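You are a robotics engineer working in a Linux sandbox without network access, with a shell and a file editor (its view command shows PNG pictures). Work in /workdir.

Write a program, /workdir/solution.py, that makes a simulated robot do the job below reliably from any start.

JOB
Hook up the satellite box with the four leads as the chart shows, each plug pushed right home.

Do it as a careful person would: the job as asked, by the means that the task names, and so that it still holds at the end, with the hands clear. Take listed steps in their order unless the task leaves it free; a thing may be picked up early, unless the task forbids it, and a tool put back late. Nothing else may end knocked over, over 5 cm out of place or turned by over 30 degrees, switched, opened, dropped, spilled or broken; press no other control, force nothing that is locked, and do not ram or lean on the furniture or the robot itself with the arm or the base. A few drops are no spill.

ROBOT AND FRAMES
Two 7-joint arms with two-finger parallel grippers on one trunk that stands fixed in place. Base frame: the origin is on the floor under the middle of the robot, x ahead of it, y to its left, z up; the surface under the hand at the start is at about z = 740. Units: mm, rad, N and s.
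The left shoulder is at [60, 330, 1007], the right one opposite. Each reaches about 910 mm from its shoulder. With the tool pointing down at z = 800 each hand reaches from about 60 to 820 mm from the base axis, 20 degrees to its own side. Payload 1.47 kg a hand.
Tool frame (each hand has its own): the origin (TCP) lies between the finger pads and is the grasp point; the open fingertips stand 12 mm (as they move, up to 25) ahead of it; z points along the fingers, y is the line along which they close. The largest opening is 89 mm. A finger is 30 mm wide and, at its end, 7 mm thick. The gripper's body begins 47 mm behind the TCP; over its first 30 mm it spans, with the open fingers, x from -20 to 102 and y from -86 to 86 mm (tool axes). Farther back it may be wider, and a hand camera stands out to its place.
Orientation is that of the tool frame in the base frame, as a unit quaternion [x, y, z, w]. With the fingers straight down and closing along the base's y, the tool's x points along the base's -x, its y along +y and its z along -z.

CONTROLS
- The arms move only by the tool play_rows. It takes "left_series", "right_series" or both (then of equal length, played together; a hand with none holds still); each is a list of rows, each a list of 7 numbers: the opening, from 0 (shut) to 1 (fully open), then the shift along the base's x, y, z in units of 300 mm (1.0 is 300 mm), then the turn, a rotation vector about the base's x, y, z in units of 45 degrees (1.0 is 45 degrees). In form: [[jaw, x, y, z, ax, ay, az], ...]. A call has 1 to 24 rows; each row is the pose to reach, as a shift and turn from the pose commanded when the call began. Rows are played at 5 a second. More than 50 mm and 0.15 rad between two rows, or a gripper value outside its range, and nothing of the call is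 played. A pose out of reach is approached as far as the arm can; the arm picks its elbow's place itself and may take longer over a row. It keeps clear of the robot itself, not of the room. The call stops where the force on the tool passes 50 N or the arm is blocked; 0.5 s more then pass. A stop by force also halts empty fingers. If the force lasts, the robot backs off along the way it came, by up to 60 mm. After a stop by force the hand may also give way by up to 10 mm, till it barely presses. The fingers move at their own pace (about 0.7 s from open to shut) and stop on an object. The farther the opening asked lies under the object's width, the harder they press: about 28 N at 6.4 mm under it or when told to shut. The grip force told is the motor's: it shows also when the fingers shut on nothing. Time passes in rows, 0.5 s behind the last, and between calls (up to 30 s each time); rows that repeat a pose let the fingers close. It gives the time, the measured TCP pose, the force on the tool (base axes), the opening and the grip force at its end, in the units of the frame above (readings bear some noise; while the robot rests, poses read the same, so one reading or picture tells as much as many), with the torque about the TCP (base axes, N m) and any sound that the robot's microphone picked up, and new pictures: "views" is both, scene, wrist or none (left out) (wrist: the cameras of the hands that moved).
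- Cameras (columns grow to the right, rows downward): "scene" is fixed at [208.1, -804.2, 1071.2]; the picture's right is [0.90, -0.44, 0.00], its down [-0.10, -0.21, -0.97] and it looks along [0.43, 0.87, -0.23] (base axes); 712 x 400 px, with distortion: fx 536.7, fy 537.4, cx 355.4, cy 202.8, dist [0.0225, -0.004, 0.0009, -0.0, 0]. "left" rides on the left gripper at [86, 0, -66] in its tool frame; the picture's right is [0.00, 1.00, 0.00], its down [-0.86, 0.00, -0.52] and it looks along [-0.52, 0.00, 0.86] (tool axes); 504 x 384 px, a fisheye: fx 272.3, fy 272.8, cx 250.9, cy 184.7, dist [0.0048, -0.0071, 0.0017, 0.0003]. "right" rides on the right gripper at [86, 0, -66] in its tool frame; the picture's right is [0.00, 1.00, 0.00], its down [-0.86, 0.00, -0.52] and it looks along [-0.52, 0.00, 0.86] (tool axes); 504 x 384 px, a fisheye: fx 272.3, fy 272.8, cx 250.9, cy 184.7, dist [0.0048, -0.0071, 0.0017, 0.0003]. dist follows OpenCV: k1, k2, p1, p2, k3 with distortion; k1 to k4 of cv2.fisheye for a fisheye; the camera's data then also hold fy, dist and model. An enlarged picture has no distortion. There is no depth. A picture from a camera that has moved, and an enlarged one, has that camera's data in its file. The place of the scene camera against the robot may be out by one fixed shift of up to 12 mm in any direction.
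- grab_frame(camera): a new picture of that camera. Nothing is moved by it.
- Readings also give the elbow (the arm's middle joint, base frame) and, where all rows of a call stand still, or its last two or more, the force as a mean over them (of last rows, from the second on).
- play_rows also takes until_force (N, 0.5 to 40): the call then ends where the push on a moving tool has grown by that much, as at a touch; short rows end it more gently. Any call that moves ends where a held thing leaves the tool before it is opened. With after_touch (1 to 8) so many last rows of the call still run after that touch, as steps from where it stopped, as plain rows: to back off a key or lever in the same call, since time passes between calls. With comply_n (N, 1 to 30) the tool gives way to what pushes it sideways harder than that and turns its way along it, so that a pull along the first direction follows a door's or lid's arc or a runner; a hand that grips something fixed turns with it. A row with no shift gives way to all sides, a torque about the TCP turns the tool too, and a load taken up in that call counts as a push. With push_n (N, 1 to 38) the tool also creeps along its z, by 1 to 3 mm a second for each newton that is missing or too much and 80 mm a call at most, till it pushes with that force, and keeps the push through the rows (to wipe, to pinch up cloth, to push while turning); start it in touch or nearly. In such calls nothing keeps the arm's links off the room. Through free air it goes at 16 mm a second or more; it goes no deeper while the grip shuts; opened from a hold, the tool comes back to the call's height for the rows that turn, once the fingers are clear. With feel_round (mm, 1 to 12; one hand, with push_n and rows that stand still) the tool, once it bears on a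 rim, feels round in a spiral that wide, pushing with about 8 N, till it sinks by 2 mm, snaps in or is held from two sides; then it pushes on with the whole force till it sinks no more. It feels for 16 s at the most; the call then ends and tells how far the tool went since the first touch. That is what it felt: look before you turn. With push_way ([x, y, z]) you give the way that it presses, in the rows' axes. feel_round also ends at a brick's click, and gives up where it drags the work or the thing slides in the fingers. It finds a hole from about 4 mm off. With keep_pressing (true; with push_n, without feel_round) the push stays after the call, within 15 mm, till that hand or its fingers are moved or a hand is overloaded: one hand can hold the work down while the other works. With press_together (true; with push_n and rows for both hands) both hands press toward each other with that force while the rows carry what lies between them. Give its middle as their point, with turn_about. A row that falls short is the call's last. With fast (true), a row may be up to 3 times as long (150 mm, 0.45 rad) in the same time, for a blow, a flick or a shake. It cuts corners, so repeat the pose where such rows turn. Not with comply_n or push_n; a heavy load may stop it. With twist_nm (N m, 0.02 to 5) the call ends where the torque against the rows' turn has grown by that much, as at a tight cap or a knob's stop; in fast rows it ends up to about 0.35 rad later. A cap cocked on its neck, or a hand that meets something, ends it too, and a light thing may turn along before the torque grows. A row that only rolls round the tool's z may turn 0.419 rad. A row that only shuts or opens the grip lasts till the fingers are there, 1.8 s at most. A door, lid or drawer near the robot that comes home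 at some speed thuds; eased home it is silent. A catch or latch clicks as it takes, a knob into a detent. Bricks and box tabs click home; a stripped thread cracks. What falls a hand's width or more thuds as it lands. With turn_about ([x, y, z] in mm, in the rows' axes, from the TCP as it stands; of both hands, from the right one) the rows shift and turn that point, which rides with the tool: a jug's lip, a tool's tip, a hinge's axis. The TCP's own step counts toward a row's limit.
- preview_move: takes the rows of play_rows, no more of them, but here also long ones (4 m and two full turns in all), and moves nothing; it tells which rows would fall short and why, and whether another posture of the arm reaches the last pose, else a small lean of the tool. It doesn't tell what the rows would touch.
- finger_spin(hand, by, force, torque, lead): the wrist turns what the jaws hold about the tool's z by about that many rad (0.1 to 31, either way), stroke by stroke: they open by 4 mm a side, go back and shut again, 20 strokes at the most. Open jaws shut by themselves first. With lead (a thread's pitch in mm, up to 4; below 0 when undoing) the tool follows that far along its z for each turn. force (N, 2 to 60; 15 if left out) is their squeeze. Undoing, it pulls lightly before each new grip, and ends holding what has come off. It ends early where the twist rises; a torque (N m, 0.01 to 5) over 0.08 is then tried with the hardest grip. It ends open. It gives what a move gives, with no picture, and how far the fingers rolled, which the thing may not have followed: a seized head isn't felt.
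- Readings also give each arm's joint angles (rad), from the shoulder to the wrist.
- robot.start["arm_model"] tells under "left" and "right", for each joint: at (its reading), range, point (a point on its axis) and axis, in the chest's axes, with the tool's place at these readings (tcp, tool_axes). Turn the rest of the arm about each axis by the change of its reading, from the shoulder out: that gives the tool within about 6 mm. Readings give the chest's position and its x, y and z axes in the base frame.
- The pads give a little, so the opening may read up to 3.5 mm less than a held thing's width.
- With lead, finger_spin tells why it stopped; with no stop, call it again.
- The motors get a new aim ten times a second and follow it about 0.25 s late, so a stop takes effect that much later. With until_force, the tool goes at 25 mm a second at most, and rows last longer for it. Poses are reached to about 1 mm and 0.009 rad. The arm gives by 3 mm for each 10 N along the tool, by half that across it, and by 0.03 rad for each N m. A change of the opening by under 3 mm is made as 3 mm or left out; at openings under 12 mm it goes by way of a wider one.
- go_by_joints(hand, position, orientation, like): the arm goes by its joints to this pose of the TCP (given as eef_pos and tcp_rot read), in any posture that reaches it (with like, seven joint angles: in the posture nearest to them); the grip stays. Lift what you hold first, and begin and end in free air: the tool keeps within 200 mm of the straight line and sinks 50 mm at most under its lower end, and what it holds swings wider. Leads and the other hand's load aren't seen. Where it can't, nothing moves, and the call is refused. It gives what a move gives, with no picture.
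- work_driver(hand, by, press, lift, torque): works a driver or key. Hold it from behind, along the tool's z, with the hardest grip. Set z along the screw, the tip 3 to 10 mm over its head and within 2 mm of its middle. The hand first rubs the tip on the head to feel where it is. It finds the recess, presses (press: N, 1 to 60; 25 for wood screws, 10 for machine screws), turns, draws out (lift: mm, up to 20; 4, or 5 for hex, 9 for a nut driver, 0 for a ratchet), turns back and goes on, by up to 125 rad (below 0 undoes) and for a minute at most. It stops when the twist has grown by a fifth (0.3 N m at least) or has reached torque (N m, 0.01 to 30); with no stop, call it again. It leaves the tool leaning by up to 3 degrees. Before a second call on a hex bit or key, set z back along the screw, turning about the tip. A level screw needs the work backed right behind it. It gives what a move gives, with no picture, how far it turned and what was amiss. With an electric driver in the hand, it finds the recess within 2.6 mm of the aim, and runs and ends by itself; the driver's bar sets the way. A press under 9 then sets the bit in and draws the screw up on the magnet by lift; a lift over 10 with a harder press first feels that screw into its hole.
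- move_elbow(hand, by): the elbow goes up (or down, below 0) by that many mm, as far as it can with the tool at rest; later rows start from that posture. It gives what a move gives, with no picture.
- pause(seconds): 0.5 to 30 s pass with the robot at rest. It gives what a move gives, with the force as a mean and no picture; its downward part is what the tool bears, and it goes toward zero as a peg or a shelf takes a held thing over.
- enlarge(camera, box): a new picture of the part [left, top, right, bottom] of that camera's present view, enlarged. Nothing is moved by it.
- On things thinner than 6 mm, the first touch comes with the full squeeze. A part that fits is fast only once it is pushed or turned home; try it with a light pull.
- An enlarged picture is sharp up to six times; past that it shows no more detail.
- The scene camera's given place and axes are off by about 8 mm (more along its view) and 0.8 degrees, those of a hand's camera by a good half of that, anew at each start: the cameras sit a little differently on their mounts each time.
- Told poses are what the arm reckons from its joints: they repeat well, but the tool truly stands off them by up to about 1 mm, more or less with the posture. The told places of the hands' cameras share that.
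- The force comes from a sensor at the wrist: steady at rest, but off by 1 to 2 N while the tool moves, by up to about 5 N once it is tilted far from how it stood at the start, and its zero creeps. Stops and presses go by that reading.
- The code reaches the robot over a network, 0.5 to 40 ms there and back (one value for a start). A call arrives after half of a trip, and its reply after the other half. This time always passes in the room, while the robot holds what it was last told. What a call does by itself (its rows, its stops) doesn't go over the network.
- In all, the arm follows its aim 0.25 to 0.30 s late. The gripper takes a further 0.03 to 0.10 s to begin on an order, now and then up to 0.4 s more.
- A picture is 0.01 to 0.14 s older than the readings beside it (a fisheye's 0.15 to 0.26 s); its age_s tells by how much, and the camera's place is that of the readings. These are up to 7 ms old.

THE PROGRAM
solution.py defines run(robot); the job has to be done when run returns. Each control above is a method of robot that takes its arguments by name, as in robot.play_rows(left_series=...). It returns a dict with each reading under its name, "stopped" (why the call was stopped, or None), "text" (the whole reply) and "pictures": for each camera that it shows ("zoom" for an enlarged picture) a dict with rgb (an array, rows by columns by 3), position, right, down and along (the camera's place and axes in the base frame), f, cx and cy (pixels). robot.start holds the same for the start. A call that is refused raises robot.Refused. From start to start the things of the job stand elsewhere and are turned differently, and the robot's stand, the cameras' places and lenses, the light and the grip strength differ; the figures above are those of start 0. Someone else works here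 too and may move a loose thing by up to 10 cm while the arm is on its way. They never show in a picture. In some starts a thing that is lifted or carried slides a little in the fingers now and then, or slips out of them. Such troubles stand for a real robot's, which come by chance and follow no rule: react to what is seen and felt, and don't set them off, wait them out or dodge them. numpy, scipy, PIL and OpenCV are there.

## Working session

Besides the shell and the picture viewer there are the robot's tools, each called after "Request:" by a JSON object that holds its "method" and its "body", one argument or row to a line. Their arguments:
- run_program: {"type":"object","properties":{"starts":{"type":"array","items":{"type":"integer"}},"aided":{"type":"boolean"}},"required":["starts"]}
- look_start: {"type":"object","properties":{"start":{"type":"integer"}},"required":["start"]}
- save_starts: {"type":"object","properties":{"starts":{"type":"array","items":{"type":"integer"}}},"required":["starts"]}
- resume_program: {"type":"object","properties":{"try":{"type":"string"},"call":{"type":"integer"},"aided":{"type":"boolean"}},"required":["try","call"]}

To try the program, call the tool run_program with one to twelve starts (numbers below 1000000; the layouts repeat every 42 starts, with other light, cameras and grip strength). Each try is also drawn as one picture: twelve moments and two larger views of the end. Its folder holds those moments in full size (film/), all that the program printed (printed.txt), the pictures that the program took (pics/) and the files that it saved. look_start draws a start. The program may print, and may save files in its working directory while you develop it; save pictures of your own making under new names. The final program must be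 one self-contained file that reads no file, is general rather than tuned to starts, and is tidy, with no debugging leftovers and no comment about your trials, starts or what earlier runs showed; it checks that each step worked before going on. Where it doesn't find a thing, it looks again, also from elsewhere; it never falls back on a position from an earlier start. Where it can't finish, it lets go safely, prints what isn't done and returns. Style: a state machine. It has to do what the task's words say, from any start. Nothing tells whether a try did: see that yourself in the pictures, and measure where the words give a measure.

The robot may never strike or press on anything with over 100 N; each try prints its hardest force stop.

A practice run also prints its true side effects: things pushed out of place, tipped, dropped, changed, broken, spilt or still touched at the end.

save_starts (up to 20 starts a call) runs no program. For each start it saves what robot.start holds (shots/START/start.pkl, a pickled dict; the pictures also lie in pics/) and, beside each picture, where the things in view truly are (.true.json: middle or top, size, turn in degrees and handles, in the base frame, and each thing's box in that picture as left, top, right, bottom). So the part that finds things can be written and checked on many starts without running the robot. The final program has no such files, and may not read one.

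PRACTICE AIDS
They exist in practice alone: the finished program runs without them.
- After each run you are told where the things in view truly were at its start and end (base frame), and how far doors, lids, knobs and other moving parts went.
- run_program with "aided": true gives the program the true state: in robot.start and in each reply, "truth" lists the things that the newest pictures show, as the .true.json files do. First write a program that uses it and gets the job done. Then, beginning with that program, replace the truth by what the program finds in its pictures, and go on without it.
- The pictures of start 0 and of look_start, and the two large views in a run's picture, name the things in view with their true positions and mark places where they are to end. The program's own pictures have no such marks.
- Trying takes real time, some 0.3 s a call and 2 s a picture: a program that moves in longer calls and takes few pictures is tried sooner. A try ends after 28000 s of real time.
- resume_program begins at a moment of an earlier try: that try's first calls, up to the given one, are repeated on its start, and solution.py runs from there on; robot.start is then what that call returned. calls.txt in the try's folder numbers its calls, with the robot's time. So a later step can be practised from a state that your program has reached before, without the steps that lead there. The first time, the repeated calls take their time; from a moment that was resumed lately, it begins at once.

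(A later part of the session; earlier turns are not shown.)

```bash
cd /workdir && f() { awk -v a="$2" '$0~a{p=1} /^CHOOSE/{p=0} p' runs/$1/log.txt | sed 's/^ *//; s/  */ /g' | cut -c1-150 | head -$3 | paste -sd'|' | cut -c1-4200; echo; }; f 024_start136 "^CARRY.*red.*box" 110; f 024_start131 "^CARRY.*yellow.*box" 75; grep -h "SEAT ('tele" runs/024_start{131,135,141,153}/log.txt
```

```text
CARRY ('red', ('box', 'POWER')) @308 p52 t391|held 0.98 [0.1 0.6 0.3] [-0.0 0.2 -0.1]|ALIGN ('red', ('box', 'POWER')) @311 p53 t399|held 0.98 [ 0.1 -0.2 -0.3] [-0.0 -0.2 0.0]|hole 0.6 1.0 [ 0.0 0.1 -0.3] -3.2|ENTER ('red', ('box', 'POWER')) @312 p54 t399|[-8.0 -0.1 -0.4] [0.0 0.0 0.0]|[-5.3 -0.2 -0.4] [-0.1 -0.0 0.1]|[-3.5 0.0 -0.3] [-0.2 0.0 0.1]|[-2.2 -0.2 0.9] [-0.2 0.1 0.1]|[-1.3 0.6 -0.3] [-0.2 0.0 -0.0]|[0.1 0.2 0.7] [-0.6 0.0 -0.1]|[ 0.9 -0.4 0.5] [-1.8 -0.0 0.0]|[ 0.9 -0.4 0.5] [-1.8 -0.0 0.0]|[ 2.0 -0.4 0.4] [-2.8 0.3 0.2]|[ 2.8 -0.1 0.1] [-4.7 0.5 1.0]|[ 3.8 -0.2 0.0] [-6.3 1.0 1.8]|[ 3.8 -0.2 0.0] [-6.4 1.1 1.8]|[ 3.7 -0.1 -0.0] [-5.4 -0.1 0.1]|[ 3.7 -0.2 -0.0] [-7.2 0.8 0.8]|[ 4.2 -0.0 0.2] [-8.5 0.5 1.0]|[ 5.2 0.1 -0.2] [-11.0 1.3 2.0]|[ 5.3 0.1 -0.2] [-9.7 0.3 0.3]|BRACE ('red', ('box', 'POWER')) @328 p54 t419|hold [-0.2 0.4 -0.1] [-8.9 -5.5 31.4]|PUSH ('red', ('box', 'POWER')) @344 p54 t441|[ 5.3 0.1 -0.2] [-9.7 0.3 0.3]|[13.2 5.9 -0.1] [ 2.2 2.7 -3.9]|[13.2 5.9 -0.2] [ 2.9 2.2 -3.5]|[13.2 5.9 -0.2] [ 1.7 1.8 -2.9]|[13.2 5.9 -0.1] [ 0.8 2.4 -1.2]|[13.2 5.9 -0.1] [ 0.9 2.4 -1.3]|[13.2 5.9 -0.2] [ 3.0 1.2 -2.1]|[13.2 5.8 -0.2] [1.2 2.0 0.1]|[13.2 5.8 -0.2] [1.3 2.1 0.1]|[13.2 5.8 -0.2] [1.4 2.1 0.0]|[13.2 5.8 -0.2] [ 3.3 1.0 -0.9]|shove 9|[14.3 5.6 -0.4] [-14.7 5.7 6.9]|[14.4 5.6 -0.3] [-13.4 4.0 4.4]|[14.5 5.7 -0.3] [-12.6 3.5 2.7]|[14.4 5.7 -0.3] [-11.1 1.7 0.6]|shove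 13|[17.4 6.0 -1.5] [-34.1 7.1 8.8]|[17.5 6.0 -1.5] [-33.0 5.3 5.9]|[17.5 6.0 -1.5] [-30.1 3.7 3.3]|PUSHED red ('box', 'POWER') False [17.5 6.0 -1.5] [-29.4 7.7 3.3]|RELEASE ('red', ('box', 'POWER')) @361 p54 t462|parked right [ 0.4 -0.6 -0.3 2.4 -0.2 1.3 -2.9]|CHECK ('red', ('box', 'POWER')) @372 p54 t480|face box 0.7 0.96|socket [660.9 101.3 776.2] -9.6 moved [-0.5 6.2 -0.0] mid [730.5 63.2 776.1]|face box 0.88 0.96|socket [661.1 101.3 776.0] -9.6 moved [ 0.2 -0.0 -0.2] mid [730.7 63.2 775.8]|SEAT ('box', 'POWER') 0.6 0.9 [-0.6 -0.7 -0.0]|GRASP ('red', ('box', 'POWER')) @379 p56 t485|grip 12.9 [-0.3 0.3 -0.2] [0.2 0.7 0.3]|BRACE ('red', ('box', 'POWER')) @383 p56 t492|hold [ 0.5 -0.6 -0.1] [-7.6 -4.8 30.0]|PUSH ('red', ('box', 'POWER')) @398 p56 t513|[ 8.9 -0.2 -0.3] [0.1 0.7 0.3]|[ 9.3 -0.1 -1.0] [ 2.3 1.9 -1.6]|[ 9.3 -0.3 -1.0] [-1.7 1.9 -0.3]|[ 9.3 -0.2 -1.0] [-5.4 2.7 1.1]|[ 9.3 -0.3 -1.0] [-7.0 2.4 1.4]|[ 9.3 -0.3 -1.1] [-4.0 0.9 -1.1]|[ 9.5 -0.3 -1.1] [-11.1 2.7 2.6]|[ 9.5 -0.2 -1.0] [-9.0 1.4 0.4]|[ 9.4 -0.2 -1.2] [-12.7 2.2 1.6]|[ 9.5 -0.1 -0.8] [-14.2 1.8 1.9]|[ 9.5 -0.2 -0.8] [-17.6 2.4 3.2]|[ 9.5 -0.3 -0.9] [-18.0 1.7 1.9]|[ 9.5 -0.1 -0.9] [-21.2 2.3 3.2]|[ 9.6 -0.1 -0.9] [-25.1 2.5 3.6]|[ 9.5 -0.0 -0.9] [-28.1 1.9 4.5]|[11.2 0.6 -1.0] [-29.6 3.0 4.1]|[11.2 0.6 -1.0] [-29.6 3.0 4.1]|PUSHED red ('box', 'POWER') False [11.2 0.6 -1.0] [-28.7 7.8 4.1]|RELEASE ('red', ('box', 'POWER')) @413 p56 t530|parked right [ 0.4 -0.6 -0.3 2.4 -0.2 1.3 -2.9]|CHECK ('red', ('box', 'POWER')) @424 p56 t549|face box 0.86 0.96|socket [662.7 102.2 776.3] -10.0 moved [-0.1 1.2 0.3] mid [732.0 63.6 776.3]|SEAT ('box', 'POWER') 0.5 0.92 [-0.5 -0.0 -0.0]

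CARRY ('yellow', ('box', 'VIDEO')) @565 p87 t699|held 0.98 [0.1 0.1 0.1] [ 0.0 -0.3 0.0]|ALIGN ('yellow', ('box', 'VIDEO')) @568 p88 t707|held 0.99 [ 0.1 -0.3 0.0] [-0.0 -1.8 0.1]|hole 0.6 1.0 [-0.0 0.3 0.2] -3.3|held 0.99 [ 0.0 0.0 -0.6] [ 0.0 -0.1 0.0]|hole 0.6 1.0 [-0.0 -0.3 -0.4] -4.1|ENTER ('yellow', ('box', 'VIDEO')) @571 p90 t709|[-7.6 -0.5 0.3] [0.0 0.0 0.0]|[-5.5 -0.4 0.3] [-0.3 -0.0 -0.2]|[-3.5 0.3 -0.3] [-0.2 -0.1 -0.1]|[-2.1 0.8 -0.5] [-0.2 0.0 -0.1]|[-1.3 0.7 0.5] [-0.1 0.1 -0.2]|[-0.1 0.1 0.6] [-0.3 0.1 -0.2]|[ 0.6 -0.1 0.0] [-1.8 0.1 -0.1]|[ 0.6 -0.1 0.0] [-1.8 0.1 -0.1]|[ 1.5 -0.2 0.2] [-3.8 -0.2 0.4]|[1.7 0.0 0.1] [-5.8 -1.2 1.3]|[1.8 0.0 0.2] [-6.7 -0.4 1.4]|[ 2.6 0.2 -0.0] [-7.4 -0.8 0.5]|[ 2.8 0.3 -0.1] [-10.0 -1.4 1.2]|BRACE ('yellow', ('box', 'VIDEO')) @583 p90 t724|hold [-0.3 -0.5 0.2] [-7.0 3.5 32.5]|PUSH ('yellow', ('box', 'VIDEO')) @596 p90 t742|[ 2.8 0.3 -0.1] [-10.0 -1.4 1.2]|[ 3.0 0.4 -0.1] [-10.4 -1.0 0.5]|[ 3.2 0.3 -0.0] [-12.1 -1.3 1.2]|[3.3 0.3 0.0] [-13.9 -1.5 1.8]|[4.4 0.1 0.1] [-14.2 -1.6 2.1]|[4.4 0.1 0.1] [-16.6 -2.0 2.1]|[ 5.5 0.4 -0.1] [-19.7 -3.4 3.2]|[5.5 0.3 0.0] [-20.1 -2.6 3.2]|[ 5.5 0.4 -0.0] [-17.9 -0.5 1.0]|[ 5.5 0.3 -0.0] [-20.8 -2.0 2.3]|[ 5.5 0.3 -0.1] [-23.3 -2.0 2.0]|[ 5.7 0.3 -0.1] [-27.3 -2.8 3.0]|[ 5.7 0.3 -0.1] [-27.3 -2.8 3.0]|[ 5.7 0.3 -0.1] [-27.3 -2.8 3.0]|PUSHED yellow ('box', 'VIDEO') False [ 5.7 0.3 -0.1] [-27.0 -4.5 3.0]|RELEASE ('yellow', ('box', 'VIDEO')) @607 p90 t754|parked left [ 1.0 -1.1 -1.0 2.1 -0.9 1.7 -3.0]|CHECK ('yellow', ('box', 'VIDEO')) @617 p90 t770|face box 0.86 0.83|socket [645.0 49.8 776.5] 3.8 moved [ 0.3 -0.8 0.7] mid [711.9 174.5 776.5]|SEAT ('box', 'VIDEO') 4.1 0.91 [-4.1 0.4 -0.0]|GRASP ('yellow', ('box', 'VIDEO')) @621 p91 t772|grip 21.3 [0.5 0.4 0.1] [0.0 0.3 0.6]|BRACE ('yellow',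 ('box', 'VIDEO')) @625 p91 t779|hold [ 0.5 -0.1 -0.4] [-6.0 4.2 31.8]|PUSH ('yellow', ('box', 'VIDEO')) @638 p91 t797|[ 4.9 1.0 -0.8] [0.0 0.3 0.6]|[ 4.7 1.1 -0.7] [-2.1 0.6 0.3]|[ 4.7 1.1 -0.8] [-7.8 -1.6 1.7]|[ 4.7 1.1 -0.8] [-7.9 -1.6 1.7]|[ 4.7 1.1 -0.8] [-7.1 -1.1 0.3]|[ 4.7 1.1 -0.8] [-10.7 -1.7 1.4]|[ 4.7 1.1 -0.8] [-10.7 -1.7 1.4]|[ 4.7 1.1 -0.8] [-10.7 -1.7 1.5]|[ 4.7 1.1 -0.8] [-11.4 -1.3 0.6]|[ 5.0 1.1 -0.4] [-13.1 -1.5 1.1]|[ 5.0 0.9 -0.5] [-16.6 -2.1 2.5]|[ 5.0 1.1 -0.6] [-22.0 -4.4 4.7]|[ 5.1 1.1 -0.5] [-21.4 -2.6 3.1]|[ 5.1 1.1 -0.4] [-23.2 -2.8 3.6]|[ 5.2 1.2 -0.7] [-25.5 -2.7 3.1]|[ 9.0 0.9 -0.6] [-20.2 0.5 -0.7]|[ 9.0 0.8 -0.7] [-24.7 -1.7 1.1]|[11.8 -0.0 -0.8] [-25.2 -2.1 1.6]|[11.8 -0.0 -0.8] [-25.2 -2.1 1.6]|PUSHED yellow ('box', 'VIDEO') True [11.8 -0.0 -0.8] [-25.0 -3.8 1.6]|RELEASE ('yellow', ('box', 'VIDEO')) @655 p91 t816|parked left [ 1.0 -1.1 -1.0 2.1 -0.9 1.7 -3.0]|CHECK ('yellow', ('box', 'VIDEO')) @662 p91 t829|face box 0.84 0.83|socket [647.1 49.7 776.0] 4.3 moved [-0.7 -0.4 -0.5] mid [712.8 175.0 775.9]

   SEAT ('television', 'VIDEO') 0.7 0.92 [-0.7 -1.2 -0.0]
   SEAT ('television', 'VIDEO') 0.1 0.91 [-0.1 -0.1 -0.0]
   SEAT ('television', 'VIDEO') 0.3 0.88 [-0.3 -0.2 -0.0]
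   SEAT ('television', 'VIDEO') 0.7 0.92 [-0.7 -1.1 -0.0]
   SEAT ('television', 'VIDEO') 0.2 0.9 [-0.2 -0.1 -0.0]
   SEAT ('television', 'VIDEO') 0.1 0.89 [-0.1 -0.2 -0.0]
   SEAT ('television', 'VIDEO') 0.7 0.91 [-0.7 -1.1  0.0]
   SEAT ('television', 'VIDEO') 0.1 0.89 [-0.1 -0.2 -0.0]
   SEAT ('television', 'VIDEO') 0.1 0.9 [-0.1 -0.2 -0.0]
   SEAT ('television', 'VIDEO') 0.7 0.91 [-0.7 -1.0 -0.0]
   SEAT ('television', 'VIDEO') 0.2 0.89 [-0.2 -0.1 -0.0]
   SEAT ('television', 'VIDEO') 0.2 0.9 [-0.2 -0.2 -0.0]
```

```bash
cd /workdir && ls && wc -l parts/*.py && cat parts/10_head.py parts/50_arm.py
```

```text
__pycache__
dev
parts
pics
runs
shots
solution.py
start0
v
  172 parts/10_head.py
  116 parts/20_view.py
  225 parts/30_devices.py
  231 parts/40_plugs.py
  218 parts/50_arm.py
   99 parts/60_plan.py
  579 parts/70_job.py
   19 parts/99_debug.py
 1659 total
"""Hook up the satellite box with its four leads, as the chart shows.

A state machine (class Job) finds the devices and the plugs with the hand
cameras, then takes one plug after the other, lines it up with its socket by
eye and pushes it home by feel.  Lengths are in mm, forces in N, angles in rad.
"""
from collections import Counter
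from dataclasses import dataclass
from enum import Enum

import cv2
import numpy as np
from scipy import ndimage
from scipy.optimize import least_squares, minimize
from scipy.spatial.transform import Rotation

DEG = np.pi / 180
UP = np.array([0.0, 0.0, 1.0])
SIDE = {"left": 1.0, "right": -1.0}


# ---------------------------------------------------------------- the things

@dataclass(frozen=True)
class Socket:
    offset: float        # to the left of the middle of the device's face
    hole: tuple          # (diameter,) or (width, height)
    label: tuple         # width and height of the lettering over it


@dataclass(frozen=True)
class Device:
    size: tuple          # width, depth and height of the case
    shades: tuple        # of the face, the socket plates and the lettering
    sockets: dict
    screwed_down: bool = False


@dataclass(frozen=True)
class Lead:
    ends: tuple          # the two sockets that the chart joins, the left one first
    hand: str
    width: float         # of a plug's body
    height: float
    nose: float          # length of the metal part
    nose_size: tuple     # its width and height


DEVICES = {
    "box": Device((300, 150, 64), (0.5, 0.75, 0.1), {
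        "DISH IN": Socket(122, (10.2,), (38, 7.5)),
        "NETWORK": Socket(74, (13.2, 9.2), (38, 5.3)),
        "POWER": Socket(26, (6.7,), (38, 7.0)),
        "USB": Socket(-22, (13.2, 5.7), (27, 9.0)),
        "AUDIO": Socket(-70, (4.7,), (38, 8.7)),
        "VIDEO": Socket(-120, (15.2, 5.7), (38, 9.0))}),
    "television": Device((138, 163, 64), (0.15, 0.75, 0.75), {
        "VIDEO": Socket(30, (15.2, 5.7), (38, 9.0)),
        "PHONES": Socket(-30, (4.7,), (38, 6.7))}),
    "outlet": Device((108, 60, 64), (0.7, 0.72, 0.1), {
        "POWER": Socket(27, (6.7,), (38, 7.0)),
        "DISH": Socket(-27, (10.2,), (30, 9.0))}, screwed_down=True),
    "speaker": Device((110, 140, 80), (0.25, 0.7, 0.7), {
        "INPUT": Socket(0, (4.7,), (38, 9.3))}),
}

CHART = {
    "red": Lead((("outlet", "POWER"), ("box", "POWER")), "left", 13, 13, 9.5, (5.5, 5.5)),
    "white": Lead((("outlet", "DISH"), ("box", "DISH IN")), "left", 15, 15, 9, (9, 9)),
    "yellow": Lead((("box", "VIDEO"), ("television", "VIDEO")), "right", 21, 12, 9, (14, 4.5)),
    "green": Lead((("box", "AUDIO"), ("speaker", "INPUT")), "right", 12, 12, 14, (3.5, 3.5)),
}

TABLE_Z = 740.0
SOCKET_HEIGHT = 36.0
PLATE = (28.0, 19.0)
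BODY = 30.0              # length of a plug's body; the plug's frame lies in its middle
ROUNDING = 3.0           # of the body's edges
BOOT = (10.0, 4.5, 3.0)  # the cone behind the body: length, root radius, end radius
CORD = 2.0               # radius

FINGER_REACH = 25.0      # of the nearly shut fingers past the TCP
OPEN_REACH = 12.0        # of the open ones
FINGER_HALF = 15.0
FINGER_THICK = 7.0


# ------------------------------------------------------------------ geometry

def unit(v):
    return v / np.maximum(np.linalg.norm(v, axis=-1, keepdims=True), 1e-9)


def wrap(angle):
    return (angle + np.pi) % (2 * np.pi) - np.pi


def ahead(yaw):
    return np.array([np.cos(yaw), np.sin(yaw), 0.0])


def leftward(yaw):
    return np.array([-np.sin(yaw), np.cos(yaw), 0.0])


def turn(vector):
    return cv2.Rodrigues(np.asarray(vector, float))[0]


def turn_between(start, end):
    return Rotation.from_matrix(end @ start.T).as_rotvec()


def heading(yaw, pitch=0.0, roll=0.0):
    """Axes (forward, left, up) of a thing; a pitch above zero raises its nose."""
    return turn([0, 0, yaw]) @ turn([0, -pitch, 0]) @ turn([roll, 0, 0])


def hand_axes(yaw, lean, roll=0.0):
    """Tool axes with the fingers down, leaning forward, and the camera behind them."""
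    return heading(yaw, 0.0, roll) @ heading(0.0, lean) @ np.diag([-1.0, 1.0, -1.0])


@dataclass
class Pose:
    place: np.ndarray
    axes: np.ndarray

    def __call__(self, points):
        return np.asarray(points, float) @ self.axes.T + self.place

    def __matmul__(self, other):
        return Pose(self(other.place), self.axes @ other.axes)

    def inverse(self):
        return Pose(-self.place @ self.axes, self.axes.T)

    def local(self, points):
        return (np.asarray(points, float) - self.place) @ self.axes

    def shifted(self, by):
        return Pose(self.place + by, self.axes)

    def nudged(self, by):
        """Shifted by by[:3] and turned by by[3:6], both in its own axes."""
        return Pose(self(by[:3]), self.axes @ turn(by[3:6]))

    @property
    def yaw(self):
        return np.arctan2(self.axes[1, 0], self.axes[0, 0])

    @property
    def pitch(self):
        return np.arcsin(np.clip(self.axes[2, 0], -1, 1))


def box_corners(low, high):
    return np.array([[x, y, z] for x in (low[0], high[0]) for y in (low[1], high[1])
                     for z in (low[2], high[2])], float)


def solids(name):
    """The boxes (low and high corner) that a device fills, in the frame of its face."""
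    width, depth, height = DEVICES[name].size
    boxes = [((0, -width / 2, -SOCKET_HEIGHT), (depth, width / 2, height - SOCKET_HEIGHT))]
    if name == "television":
        boxes.append(((118, -85, height - SOCKET_HEIGHT), (depth, 85, 190 - SOCKET_HEIGHT)))
    if name == "outlet":
        boxes.append(((15, -76, -SOCKET_HEIGHT), (45, 76, 5 - SOCKET_HEIGHT)))
    return boxes


# ------------------------------------------------------------------ the arms

WIDEST = 89.0
HOLDING_FORCE = 30.0
ELBOW_OUT = (1.0, -0.6, -0.6, 2.3, -0.3, 1.3, -2.6)      # two postures; each turns the hand farther one way
ELBOW_IN = (-1.3, -0.6, 0.7, 2.3, 0.3, 1.3, 2.3)
TRAVEL_Z = TABLE_Z + 125     # a TCP this high keeps the fingers over all but the television's screen
OVERHEAD_Z = TABLE_Z + 240   # and this high, over that too


def hand_points(opening):
    """Points all over a hand, in its tool frame."""
    half = opening / 2
    boxes = [((-FINGER_HALF, -half - FINGER_THICK, 5), (FINGER_HALF, half + FINGER_THICK, FINGER_REACH)),
             ((-FINGER_HALF, -half - 18, -25), (FINGER_HALF, half + 18, 5)),
             ((-20, -half - 42, -77), (20, half + 42, -25)),
             ((-40, -62, -200), (40, 62, -77)),
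             ((20, -22, -100), (125, 22, -47))]
    return np.vstack([np.stack(np.meshgrid(*(np.linspace(a, b, int((b - a) / 15) + 2) for a, b in zip(low, high))),
                               axis=-1).reshape(-1, 3) for low, high in boxes])


def clearance(points, obstacles):
    """The least distance from these points to any of the boxes (frame, low corner, high corner)."""
    return min((np.linalg.norm(local - np.clip(local, low, high), axis=1).min()
                for frame, low, high in obstacles for local in [frame.local(points)]), default=np.inf)


def poses_between(start, end, pace, twist=0.13):
    shift, swing = end.place - start.place, turn_between(start.axes, end.axes)
    count = int(max(np.linalg.norm(shift) / pace, np.linalg.norm(swing) / twist)) + 1
    return [Pose(start.place + shift * part, turn(swing * part) @ start.axes)
            for part in np.arange(1, count + 1) / count]


def raised(pose, height):
    return pose.shifted(UP * max(0.0, height - pose.place[2]))


def is_clear(way, points, obstacles, least):
    """Do these points of the tool keep that far from the obstacles all along the way?"""
    return all(clearance(pose(points), obstacles) > least
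               for start, end in zip(way, way[1:]) for pose in [start] + poses_between(start, end, 10))


def find_way(start, goal, points, obstacles):
    """Poses that lead from start to goal with these points of the tool clear of the obstacles, or None."""
    least = min(8.0, clearance(np.vstack([start(points), goal(points)]), obstacles) - 0.5)
    for back in (0, 30, 60, 100):
        lane = min(start.place[0], goal.place[0]) - back
        way = [Pose(np.r_[lane, pose.place[1:]], pose.axes) for pose in (start, goal) if back] + [goal]
        if is_clear([start] + way, points, obstacles, least):
            return way
    return None


class Arm:
    """One arm with its gripper and camera, and its latest readings.  obstacles() tells what is in its way."""

    def __init__(self, robot, hand, obstacles):
        self.robot, self.hand, self.side = robot, hand, SIDE[hand]
        self.obstacles = obstacles
        self.sounds = set()
        self.read(robot.start)
        self.tare()
        self.opening = WIDEST
        self.posture = ELBOW_OUT
        self.fix = np.zeros(7)
        self.lens = View(robot.start["pictures"][hand], self.fix)
        self.mount = self.pose.inverse() @ self.lens.told

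    def read(self, reply):
        self.pose = Pose(np.array(reply[f"{self.hand}_eef_pos"], float),
                         Rotation.from_quat(reply[f"{self.hand}_tcp_rot"]).as_matrix())
        self.force = np.array(reply.get(f"{self.hand}_mean force", reply[f"{self.hand}_force"]), float)
        self.joints = list(reply[f"{self.hand}_joint angles"])
        self.width = reply[f"{self.hand}_grip_width"]
        self.sounds |= {sound for sound in ("snap", "pop") if sound in str(reply.get("heard"))}
        self.heard = reply.get("heard")  #D

    def tare(self):
        """Take the hand as bearing no load now."""
        self.idle_force, self.aim = self.force, self.pose.place

    @property
    def load(self):
        return self.force - self.idle_force

    def row(self, shift, swing):
        return [float(value) for value in (self.opening / WIDEST, *(shift / 300), *(swing / (45 * DEG)))]

    def rows_to(self, poses):
        return [self.row(pose.place - self.pose.place, turn_between(self.pose.axes, pose.axes)) for pose in poses]

    def play(self, rows, **options):
        """Play these rows; False if the call was stopped."""
        reply = self.robot.play_rows(**{f"{self.hand}_series": rows}, **options)
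        self.read(reply)
        if reply["stopped"] or self.heard not in (None, "snap") or "reach" in reply["text"]: log("   !", self.hand, str(reply["stopped"])[:90], self.heard, self.pose.place, self.force, [l for l in reply["text"].split("\n") if "reach" in l])  #D
        if reply["stopped"]:
            self.aim = self.pose.place
        return not reply["stopped"]

    def move(self, *targets, pace=40.0, rest=1, **options):
        """Go through these poses on straight lines; False if the hand was stopped or fell short."""
        poses = [pose for start, end in zip((self.pose, *targets), targets) for pose in poses_between(start, end, pace)]
        while poses:
            batch, poses = poses[:20], poses[20:]
            if (not self.play(self.rows_to(batch + batch[-1:] * rest), **options)
                    or np.linalg.norm(self.pose.place - batch[-1].place) > 6
                    or np.linalg.norm(turn_between(self.pose.axes, batch[-1].axes)) > 0.04):
                return False
            if poses:
                poses = poses_between(self.pose, poses[0], pace) + poses[1:]
        return True

    def nudge(self, shift, swing=(0, 0, 0), rest=0, **options):
        """Change the commanded pose by a small step."""
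        self.aim = self.aim + shift
        return self.play([self.row(np.asarray(shift, float), np.asarray(swing, float))] * (1 + rest), **options)

    def ease_off(self):
        """Give way till the hand barely presses."""
        self.nudge(0.8 * (self.pose.place - self.aim), rest=2)
        for _ in range(4):
            if np.linalg.norm(self.load) > 3:
                self.nudge(self.load * [0.35, 0.2, 0.2], rest=2)

    def grip(self, opening):
        self.opening = opening
        self.nudge([0, 0, 0], rest=3)

    def way_to(self, target):
        """Poses that lead from over the hand's place across, round the television's screen, and down to the target."""
        start, goal = raised(self.pose, TRAVEL_Z), raised(target, TRAVEL_Z)
        way = find_way(start, goal, hand_points(self.opening), self.obstacles())
        return (way or [raised(start, OVERHEAD_Z), raised(goal, OVERHEAD_Z)]) + [target]

    def can_travel(self, target, *onward):
        return self.reaches(raised(self.pose, TRAVEL_Z), *self.way_to(target), *onward)

    def travel(self, target, opening=WIDEST):
        """Go up, across and down to that pose; the fingers take the opening once they are clear."""
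        for _ in range(2):       # a move ends early where a thing leaves the fingers
            if self.pose.place[2] < TRAVEL_Z - 10:
                self.move(raised(self.pose, TRAVEL_Z), pace=25, rest=0)
        if clearance(self.pose(hand_points(opening)), self.obstacles()) > 5:
            self.opening = opening
        arrived = self.move(*self.way_to(target), rest=2)
        if arrived and self.opening != opening:
            self.grip(opening)
        return arrived

    @property
    def twisted(self):
        """Has a joint wound round far from the arm's chosen posture?"""
        return abs(np.subtract(self.joints, self.posture)).max() > 2.2

    def untwist(self, pose):
        """Go to that pose in the chosen posture."""
        try:
            self.read(self.robot.go_by_joints(hand=self.hand, position=pose.place.tolist(), like=list(self.posture),
                                              orientation=Rotation.from_matrix(pose.axes).as_quat().tolist()))
            log("   untwist", np.array(self.joints), self.pose.place)  #D
        except self.robot.Refused:
            log("   untwist", traceback.format_exc()[-300:])  #D
            print(f"The {self.hand} arm can't change its posture here.")

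    def drag(self, pinch, goal):
        """Take that hold, bring it to the goal low over the table and let go.

        The fingers come down shut and part only right over the lead, which sweeps other cords aside.
        """
        if not self.travel(pinch.tool.shifted(UP * 50), 0.0):
            return
        self.move(raised(pinch.tool, TABLE_Z + pinch.top + 4 + FINGER_REACH), until_force=5)
        self.grip(pinch.opening)
        if not self.move(pinch.tool, until_force=5):
            self.nudge(UP * 0.7)
        self.grip(0.0)
        log("   pinch", self.width, self.pose.place - pinch.tool.place)  #D
        if 1 < self.width < pinch.width + 2:
            self.move(self.pose.shifted(UP * 7), goal.shifted(UP * 7), goal.shifted(UP), until_force=5)
        self.grip(pinch.opening)

    def hold_down(self, touch):
        """Press the open fingers down on a thing that they touch at that pose."""
        if not (self.travel(touch.shifted(UP * 25)) and self.move(touch.shifted(UP * 5), pace=10, rest=2)):
            return False
        self.tare()
        for _ in range(12):
            if self.load[2] < HOLDING_FORCE:
                self.nudge(np.array([-0.4 * (self.load[2] > 2), 0, -3]), rest=2)
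        log("   hold", self.pose.place - touch.place, self.load)  #D
        return self.load[2] > HOLDING_FORCE / 2

    def reaches(self, *poses):
        reply = self.robot.preview_move(**{f"{self.hand}_series": self.rows_to(poses)})
        if "fall short" in reply["text"]: log("   reach?", poses[-1].place, reply["text"][:230])  #D
        return "fall short" not in reply["text"]

    def viewpoint(self, point, yaw, slant, distance, lean):
        """The tool pose whose camera sees the point from that far, slant away from straight above."""
        axes = hand_axes(yaw, lean)
        eye = point + distance * (np.cos(slant) * UP - np.sin(slant) * ahead(yaw))
        return Pose(eye - axes @ self.mount.place, axes)

    def picture(self):
        return View(self.robot.grab_frame(camera=self.hand)["pictures"][self.hand], self.fix)

    def zoom(self, point, half):
        """An enlarged picture round that point, half pixels of the plain picture each way."""
        pixel = self.lens.project(self.lens.told((self.pose @ self.mount).local(point)), self.fix)
        pixel = np.clip(pixel, half, np.array(self.lens.grey.shape[::-1]) - half).astype(int)
        box = [int(value) for value in (*(pixel - half), *(pixel + half))]
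        return View(self.robot.enlarge(camera=self.hand, box=box)["pictures"]["zoom"], self.fix)
```

```bash
cd /workdir && cat parts/70_job.py | head -450
```

```text
# --------------------------------------------------------- the state machine

class State(Enum):
    SURVEY = "survey"
    CALIBRATE = "calibrate_cameras"
    CHOOSE = "choose"
    MEASURE = "measure_socket"
    INSPECT = "inspect_plug"
    CLEAR = "drag_clear"
    GRASP = "grasp"
    CARRY = "carry"
    ALIGN = "align"
    ENTER = "enter"
    WITHDRAW = "withdraw"
    BRACE = "brace"
    PUSH = "push"
    RELEASE = "release"
    CHECK = "check"
    PUT_DOWN = "put_down"
    VERIFY = "verify"
    FINISH = "finish"


@dataclass
class Task:
    """One plug on its way into one socket."""
    colour: str
    end: tuple
    plug: Pose               # where it was found
    grip: Pose = None        # the tool as it takes the plug
    opening: float = 0.0
    held: Pose = None        # the plug in the tool's frame
    socket: Pose = None
    lean: float = LEANS[0]
    misses: int = 0          # pushes that met the plate beside the hole
    steady: bool = False     # the socket's device is fixed or held
    pushes: int = 0          # pushes that left the plug in the socket

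    @property
    def lead(self):
        return CHART[self.colour]


ENDS = {end: colour for colour, lead in CHART.items() for end in lead.ends}
SURVEYOR = {"box": "left", "television": "right", "outlet": "left", "speaker": "right"}
MOST_TRIES = 12
MOST_SLIDE = 42.0        # of a loose device, from all pushes together
STAND_OFF = 17.0         # from the nose to the socket while they are lined up
CARRY_Z = TABLE_Z + 85
TIGHT_GAP = 0.6          # a plug that stands out no more than this is right home
SNAP_GAP = 1.5           # one that has snapped in may stand out so far if another push takes it no deeper
STEADY_PUSH = 9.0        # the loose devices stand still under this force
HARDEST_PUSH = 27.0
SHOVES = ((9, 13), (12,), (17,))     # brisk strokes that a device's mass holds against, for each push in turn
TAP = 7                              # the stroke for a plug that has snapped in already
# Where the other hand holds the box down: how far beside the socket and how far back, its lean and inward turn.
BRACES = ((100, 0.65, 12, 0), (120, 0.5, 28, 0), (160, 0.35, 30, 20), (210, 0.3, 30, 25))


class Job:
    def __init__(self, robot):
        self.robot = robot
        self.arms = {hand: Arm(robot, hand, self.obstacles) for hand in SIDE}
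        self.faces = {}          # where each device is
        self.slid = Counter()    # and how far the pushes have moved it
        self.taken = set()       # sockets with a plug in them
        self.snapped = set()     # those whose plug was heard to snap in
        self.seated = set()      # those whose plug was seen right home
        self.pinched = {end: [] for end in ENDS}
        self.tries = Counter()
        self.task = None

    def run(self):
        state = State.SURVEY
        try:
            while state is not None:
                log(state.name, self.task and (self.task.colour, self.task.end))  #D
                state = getattr(self, state.value)()
        except self.robot.Refused as refusal:
            print(f"The robot refused a call in state {state.name}: {refusal}")
            if self.task is not None and self.task.grip is not None and self.arm.opening == 0:
                self.put_down()
            self.finish()

    # -- helpers

    @property
    def arm(self):
        return self.arms[self.task.lead.hand]

    @property
    def helper(self):
        return next(arm for arm in self.arms.values() if arm is not self.arm)

    def socket(self, end):
        name, label = end
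        face = self.faces[name]
        return Pose(face([0, DEVICES[name].sockets[label].offset, 0]), heading(face.yaw))

    def home_pose(self, end):
        """The pose of a plug that is right home in that socket."""
        return self.socket(end).nudged([-BODY / 2, 0, 0, 0, 0, 0])

    def plugged(self, colour):
        return [self.home_pose(end) for end in CHART[colour].ends if end in self.taken]

    def obstacles(self):
        """The devices and the plugs that stick in them, as boxes."""
        boxes = [(face, low, high) for name, face in self.faces.items() for low, high in solids(name)]
        for end in self.taken:
            corners = plug_corners(ENDS[end], 2)
            boxes.append((self.home_pose(end), corners.min(axis=0), corners.max(axis=0)))
        return boxes

    def leeway(self, name):
        """How much farther that device may slide."""
        return MOST_SLIDE - self.slid[name]

    def park(self, arm):
        y = self.faces["box"].place[1] if "box" in self.faces else 0.0
        rest = Pose(np.array([370.0, y + arm.side * 400, 1020.0]), hand_axes(0, 0))
        if np.linalg.norm(arm.pose.place - rest.place) > 30:
            arm.travel(rest)
            log("   parked", arm.hand, np.array(arm.joints))  #D
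        if arm.twisted and np.linalg.norm(arm.pose.place - rest.place) < 100:
            arm.untwist(rest)

    def change_posture(self, arm):
        if not arm.twisted:
            arm.posture = ELBOW_IN if arm.posture == ELBOW_OUT else ELBOW_OUT
        self.park(arm)

    def make_room(self, arm):
        for other in self.arms.values():
            if other is not arm or arm.twisted:
                self.park(other)

    def go_to_first(self, arm, poses):
        """Take the hand to the first of these poses that is free and in reach, in another posture if need be."""
        poses = [pose for pose in poses if clearance(pose(hand_points(WIDEST)), self.obstacles()) > 10]
        for _ in range(3 if poses else 0):
            if any(arm.can_travel(pose) and arm.travel(pose) for pose in poses):
                return True
            self.change_posture(arm)
        return False

    def hover(self, place, distance):
        """Take the working hand to where it looks down on that place."""
        return self.go_to_first(self.arm, [self.arm.viewpoint(place, 0, slant * DEG, distance, lean * DEG)
                                           for slant, lean in ((6, -8), (15, 0), (28, 14))])

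    def search(self, name, arm):
        """Look for a device from one place after another."""
        best, best_score = None, 0.5
        for x, y in ((400, 240), (400, 120), (400, 360), (330, 240)):
            if y < 200:
                self.make_room(arm)
            arm.travel(Pose(np.array([x, arm.side * y, 916.0]), hand_axes(0, 30 * DEG)))
            face, score = FaceFinder(arm.picture()).find(name, self.faces, self.taken)
            log("   search", name, round(score, 2), face and face.place)  #D
            if score > best_score:
                best, best_score = face, score
            if best_score > 0.8:
                break
        if best is not None:
            self.faces[name] = best
        return best is not None

    def look_at_socket(self, end):
        """Measure a device afresh from close by that socket.  Gives the picture, or None if it isn't there."""
        name, arm = end[0], self.arms[CHART[ENDS[end]].hand]
        self.make_room(arm)
        for _ in range(3):
            socket = self.socket(end)
            if not self.go_to_first(arm, [arm.viewpoint(socket.place, yaw, (lean + 28) * DEG, distance, lean * DEG)
                                          for lean, distance in ((12, 185), (22, 185), (22, 215), (22, 250))
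                                          for yaw in (socket.yaw, 0.0)]):
                return None
            view = arm.zoom(socket.place, 70 if name == "speaker" else 115)
            if DEVICES[name].screwed_down and end in self.taken:
                return view
            level = face_pose(*self.faces[name].place[:2], socket.yaw)
            found = measure_face(view, name, level, self.taken)
            if found is None:
                return None
            self.faces[name] = found[0]
            log("   socket", self.socket(end).place, round(found[0].yaw / DEG, 1), "moved", self.socket(end).place - socket.place, "mid", found[0]([DEVICES[name].size[1] / 2, 0, 0]))  #D
            if np.linalg.norm(self.socket(end).place - socket.place) < 6 and abs(found[0].yaw - socket.yaw) < 3 * DEG:
                return view
        return None

    def find_socket(self, end, afresh):
        """As look_at_socket, but a device that has been moved is looked for; afresh: it may well have been."""
        name = end[0]
        if DEVICES[name].screwed_down and any(other == name for other, _ in self.taken):
            return self.look_at_socket(end)
        view = None if afresh else self.look_at_socket(end)
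        if view is None and self.search(name, self.arms[SURVEYOR[name]]):
            view = self.look_at_socket(end)
        return view

    def look_at_seat(self, end, strict=False):
        """See if a socket still holds its plug and if that is right home.  Gives the plug's pose, if it is there."""
        for afresh in (False, True):
            view = self.find_socket(end, afresh)
            if view is None:
                return None
            home = self.home_pose(end)
            plug, share = max((fit_plug(view, ENDS[end], home, [4, 0.7, 0.2, 0.1, 0.02, 0.02], (-gap, 0, 0, 0, 0, 0))
                               for gap in (0, 5, 9)), key=lambda item: item[1])
            if share >= 0.45:
                break
        gap = -home.local(plug.place)[0]
        log("   SEAT", end, round(gap, 1), round(share, 2), home.local(plug.place))  #D
        self.seated.discard(end)
        if share < 0.45:
            self.taken.discard(end)
            self.snapped.discard(end)
            return None
        if gap < (SNAP_GAP if end in self.snapped and not strict else TIGHT_GAP):
            self.seated.add(end)
        return plug

    def overview(self, arm):
        """The loose plugs of that hand's leads as tasks, each with the map that shows it."""
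        wanted = {colour: [end for end in lead.ends if end not in self.taken]
                  for colour, lead in CHART.items() if lead.hand == arm.hand}
        tasks = {colour: [] for colour in wanted}
        box = self.faces["box"].place
        for back, out, least in ((215, 215, 0.84), (160, 330, 0.84), (250, 100, 0.8), (280, 250, 0.7)):
            missing = [colour for colour in wanted if len(tasks[colour]) < len(wanted[colour])]
            if not missing:
                break
            if out < 200:
                self.make_room(arm)
            below = np.array([box[0] - back, box[1] + arm.side * out, TABLE_Z])
            if not self.go_to_first(arm, [arm.viewpoint(below, 0, 0, 330, lean * DEG) for lean in (-8, 0)]):
                continue
            table = TableMap(arm.picture(), np.r_[box[0] - 120, below[1:]], (250, 400), self.faces)
            for colour in missing:
                ends = wanted[colour]
                plugs = table.plugs(colour, self.plugged(colour), least)[:len(ends)]
                plugs.sort(key=lambda plug: -plug.place[1])
                if len(plugs) == 1:
                    ends = sorted(ends, key=lambda end: np.linalg.norm(self.socket(end).place - plugs[0].place))
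                if len(plugs) > len(tasks[colour]):
                    tasks[colour] = [(Task(colour, end, plug), table) for end, plug in zip(ends, plugs)]
        return [item for items in tasks.values() for item in items]

    def look_in_hand(self):
        """Find the plug between the fingers.  Gives the picture, or None if it is gone or badly held."""
        arm, task = self.arm, self.task
        if abs(arm.width - task.lead.width) > 2.5:
            return None
        plug = arm.pose @ task.held
        view = arm.zoom(plug([5, 0, 0]), 56)
        keep("look", task.colour, plug)  #D
        plug = fit_held_plug(view, task.colour, plug)
        if plug is None:
            return None
        task.held = arm.pose.inverse() @ plug
        return view if good_hold(task.held) else None

    def before_socket(self, gap):
        """The tool pose that holds the plug's nose that far before the socket, on its line."""
        task = self.task
        return task.socket.nudged([-BODY / 2 - task.lead.nose - gap, 0, 0, 0, 0, 0]) @ task.held.inverse()

    def sighting_pose(self):
        """The tool pose before the socket from which the camera sees the hole over the plug."""
        task, tool = self.task, self.before_socket(STAND_OFF)
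        return tool.shifted(-UP * (4 + hidden_up_to(task.socket, task.colour, tool @ task.held, tool(self.arm.mount.place))))

    def nose_tip(self):
        """Where the held plug's nose ends, in the frame of its socket."""
        task = self.task
        return task.socket.local((self.arm.pose @ task.held)([BODY / 2 + task.lead.nose, 0, 0]))

    def press(self, force):
        """Feed the plug in, giving way sideways, till it is pushed with that force or should be home."""
        arm, task = self.arm, self.task
        for _ in range(40):
            depth, load = self.nose_tip()[0], arm.load @ task.socket.axes
            log("      ", self.nose_tip(), load)  #D
            askew = np.linalg.norm(load[1:]) > max(2.0, -0.2 * load[0])
            enough = -load[0] > force or depth > task.lead.nose + 1.5
            if enough and not askew:
                return
            feed = 0.0 if enough or askew else 2.0 if depth > 4 else 1.3
            arm.nudge(task.socket.axes @ np.r_[feed, 0.2 * load[1:]], rest=2)

    # -- states

    def survey(self):
        found = all(self.search(name, self.arms[hand]) for name, hand in SURVEYOR.items())
        return State.CALIBRATE if found else State.FINISH

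    def calibrate_cameras(self):
        for arm in self.arms.values():
            self.make_room(arm)
            face = self.faces["box"]
            point, views = face([0, arm.side * 75, 0]), []
            point[2] = TABLE_Z + SOCKET_HEIGHT
            for yaw, lean, distance in ((0, 35, 300), (-25, 25, 200), (0, 0, 190), (25, 25, 200), (0, 25, 170)):
                arm.travel(arm.viewpoint(point, arm.side * yaw * DEG, (lean + 31) * DEG, distance, lean * DEG))
                views.append(arm.zoom(point, 125))
            for rise in (6, 1):
                sightings = list(filter(None, (measure_face(view, "box", face, rise=rise) for view in views)))
                fix, face, agreed = calibrate(sightings) if len(sightings) >= 4 else (arm.fix, face, False)
                for view in views:
                    view.fix = fix
            if not agreed:
                self.tries["survey"] += 1
                return State.SURVEY if self.tries["survey"] < 4 else State.FINISH
            arm.fix, self.faces["box"] = fix, face
            log("   fix", arm.fix * [1, 1, 1, 57, 57, 57, 100], face.place); keep("fix", arm.hand, arm.fix)  #D
        return State.CHOOSE

    def choose(self):
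        if len(self.taken) == len(ENDS) or any("pop" in arm.sounds for arm in self.arms.values()):
            return State.VERIFY
        arms = sorted(self.arms.values(), key=lambda arm: arm.pose.place[2])
        found = [item for arm in arms for item in self.overview(arm)]

        def covers(task, other):
            x, y, _ = self.socket(task.end).local(other.plug.place)
            y *= 1 if task.end == task.lead.ends[1] else -1
            return other.colour != task.colour and x > -210 and -35 < y < 50

        def cost(item):
            task, table = item
            return (10 * (free_opening(table, task.colour, task.plug) is None) + 4 * self.tries[task.end]
                    + sum(6 * covers(task, other) - covers(other, task) for other, _ in found)
                    + 2 * (task.colour in ("red", "green")) + 0.5 * (task.end[0] != "box"))

        log("   ", [(t.colour[0], t.end[0][0], *t.plug.place[:2].round().tolist(), round(t.plug.yaw / DEG), float(cost((t, m)))) for t, m in found])  #D
        open_tasks = [item for item in found if self.tries[item[0].end] < MOST_TRIES]
        if not open_tasks:
            return State.FINISH
        self.task = min(open_tasks, key=cost)[0]
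        self.tries[self.task.end] += 1
        return State.MEASURE

    def measure_socket(self):
        end = self.task.end
        if self.find_socket(end, afresh=self.tries[end] > 1 + len(self.pinched[end])) is None:
            return State.CHOOSE
        self.task.socket = self.socket(end)
        return State.INSPECT

    def inspect_plug(self):
        arm, task = self.arm, self.task
        place = task.plug.place
        if not self.hover(place, 205):
            return State.CHOOSE
        view = arm.zoom(place, 90)
        table = TableMap(view, place, (80, 80), self.faces)
        plugs = [plug for plug in table.plugs(task.colour, self.plugged(task.colour))
                 if np.linalg.norm(plug.place - place) < 30]
        if not plugs:
            return State.CHOOSE
        task.plug, share = fit_plug(view, task.colour, plugs[0], [4, 4, 1, 0.3, 0.03, 0.2])
        opening = free_opening(table, task.colour, task.plug)
        log("   plug", task.plug.place, round(task.plug.yaw / DEG), round(share, 2), opening)  #D
        if opening is None:
            return State.CLEAR
        for lean in np.roll(LEANS, -(self.tries[task.end] // 2 % 2)):
            grip = grip_pose(task.plug, task.plug.yaw, lean)
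            task.held = squared(grip.inverse() @ task.plug)
            if (is_clear([raised(grip, CARRY_Z), grip], hand_points(opening), self.obstacles(), 3)
                    and arm.can_travel(grip, raised(grip, CARRY_Z), self.before_socket(STAND_OFF),
                                       self.before_socket(-task.lead.nose - 20))):
                task.grip, task.opening, task.lean = grip, opening, lean
                return State.GRASP
        if arm.can_travel(self.before_socket(STAND_OFF), self.before_socket(-task.lead.nose - 20)):
            return State.CLEAR
        self.change_posture(arm)
        return State.CHOOSE

    def drag_clear(self):
        arm, task = self.arm, self.task
        if not self.hover(task.plug.place - [75, 0, 0], 265):
            return State.CHOOSE
        table = TableMap(arm.picture(), task.plug.place, (200, 200), self.faces)
        slack = np.linalg.norm(np.subtract(*(self.socket(end).place for end in task.lead.ends))) + 70

        def drawback(place):
            return 0.15 * np.linalg.norm(place.place - task.socket([-110, 0, 0])) + sum(
                3 * max(0, np.linalg.norm(place.place - other.place) - slack) for other in self.plugged(task.colour))

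        plug, obstacles = lying_pose(task.colour, *task.plug.place[:2], task.plug.yaw), self.obstacles()
        places = resting_places(table, task.colour, plug, obstacles, drawback)
        for pinch in pinches(table, task.colour, plug, self.pinched[task.end]):
            hand = hand_points(pinch.opening)
            if not (is_clear([raised(pinch.tool, CARRY_Z), pinch.tool], hand, obstacles, 3)
                    and arm.can_travel(pinch.tool)):
                continue
            for goal in drag_goals(pinch, plug, places)[:12]:
                if (is_clear([pinch.tool, goal, raised(goal, CARRY_Z)], hand, obstacles, 3)
                        and arm.can_travel(pinch.tool, goal)):
                    log("   drag", plug.local(pinch.tool.place), pinch.width, goal.place - pinch.tool.place, round(wrap(goal.yaw - pinch.tool.yaw) / DEG))  #D
                    self.pinched[task.end].append(pinch)
                    arm.drag(pinch, goal)
                    return State.CHOOSE
        self.change_posture(arm)
        return State.CHOOSE

    def grasp(self):
        arm, task = self.arm, self.task
        in_socket = task.end in self.taken
        failed = State.CHECK if in_socket else State.CLEAR
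        if not arm.travel(task.grip.shifted(UP * 50), task.opening):
            return failed
        if not in_socket:
            view = arm.zoom(task.plug.place, 55)
            plug, share = max((fit_plug(view, task.colour, task.plug, [0.4, 2, 4, 0.3, 0.15, 0.03], (0, 0, rise, 0, 0, 0))
                               for rise in (0, 5, 10)), key=lambda item: item[1])
            log("   again", plug.place, round(plug.pitch / DEG, 1), round(np.arcsin(plug.axes[2, 1]) / DEG), round(share, 2))  #D
            if share < 0.5:
                return State.CHOOSE
            task.plug, task.grip = plug, grip_pose(plug, plug.yaw, task.lean)
        if not (arm.move(task.grip.shifted(UP * 16), until_force=4) and arm.move(task.grip, until_force=4, rest=2)):
            return failed
        arm.tare()
        arm.grip(0.0)
        log("   grip", arm.width, task.grip.local(arm.pose.place), arm.load)  #D
        task.held = squared(arm.pose.inverse() @ task.plug)
        if abs(arm.width - task.lead.width) > 1.5:
            arm.grip(task.opening)
            return failed
        if not in_socket:
            return State.CARRY
        return State.BRACE if self.nose_tip()[0] > 4 else State.WITHDRAW

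    def carry(self):
        arm, task = self.arm, self.task
        if not arm.move(raised(arm.pose, CARRY_Z), until_force=5) or self.look_in_hand() is None:
            return State.PUT_DOWN
        points = np.vstack([hand_points(task.lead.width), task.held(plug_corners(task.colour))])
        way = find_way(arm.pose, raised(self.before_socket(STAND_OFF + 10), CARRY_Z), points, self.obstacles())
        if way is None or not arm.move(*way, self.sighting_pose(), until_force=5, rest=2):
            return State.PUT_DOWN
        return State.ALIGN

    def align(self):
        arm, task = self.arm, self.task
        for _ in range(4):
            view = self.look_in_hand()
            socket = view and fit_hole(view, task.end, task.socket, task.colour, arm.pose @ task.held)
            keep("align", task.colour, task.end, arm.pose, task.held, task.socket, socket)  #D
```

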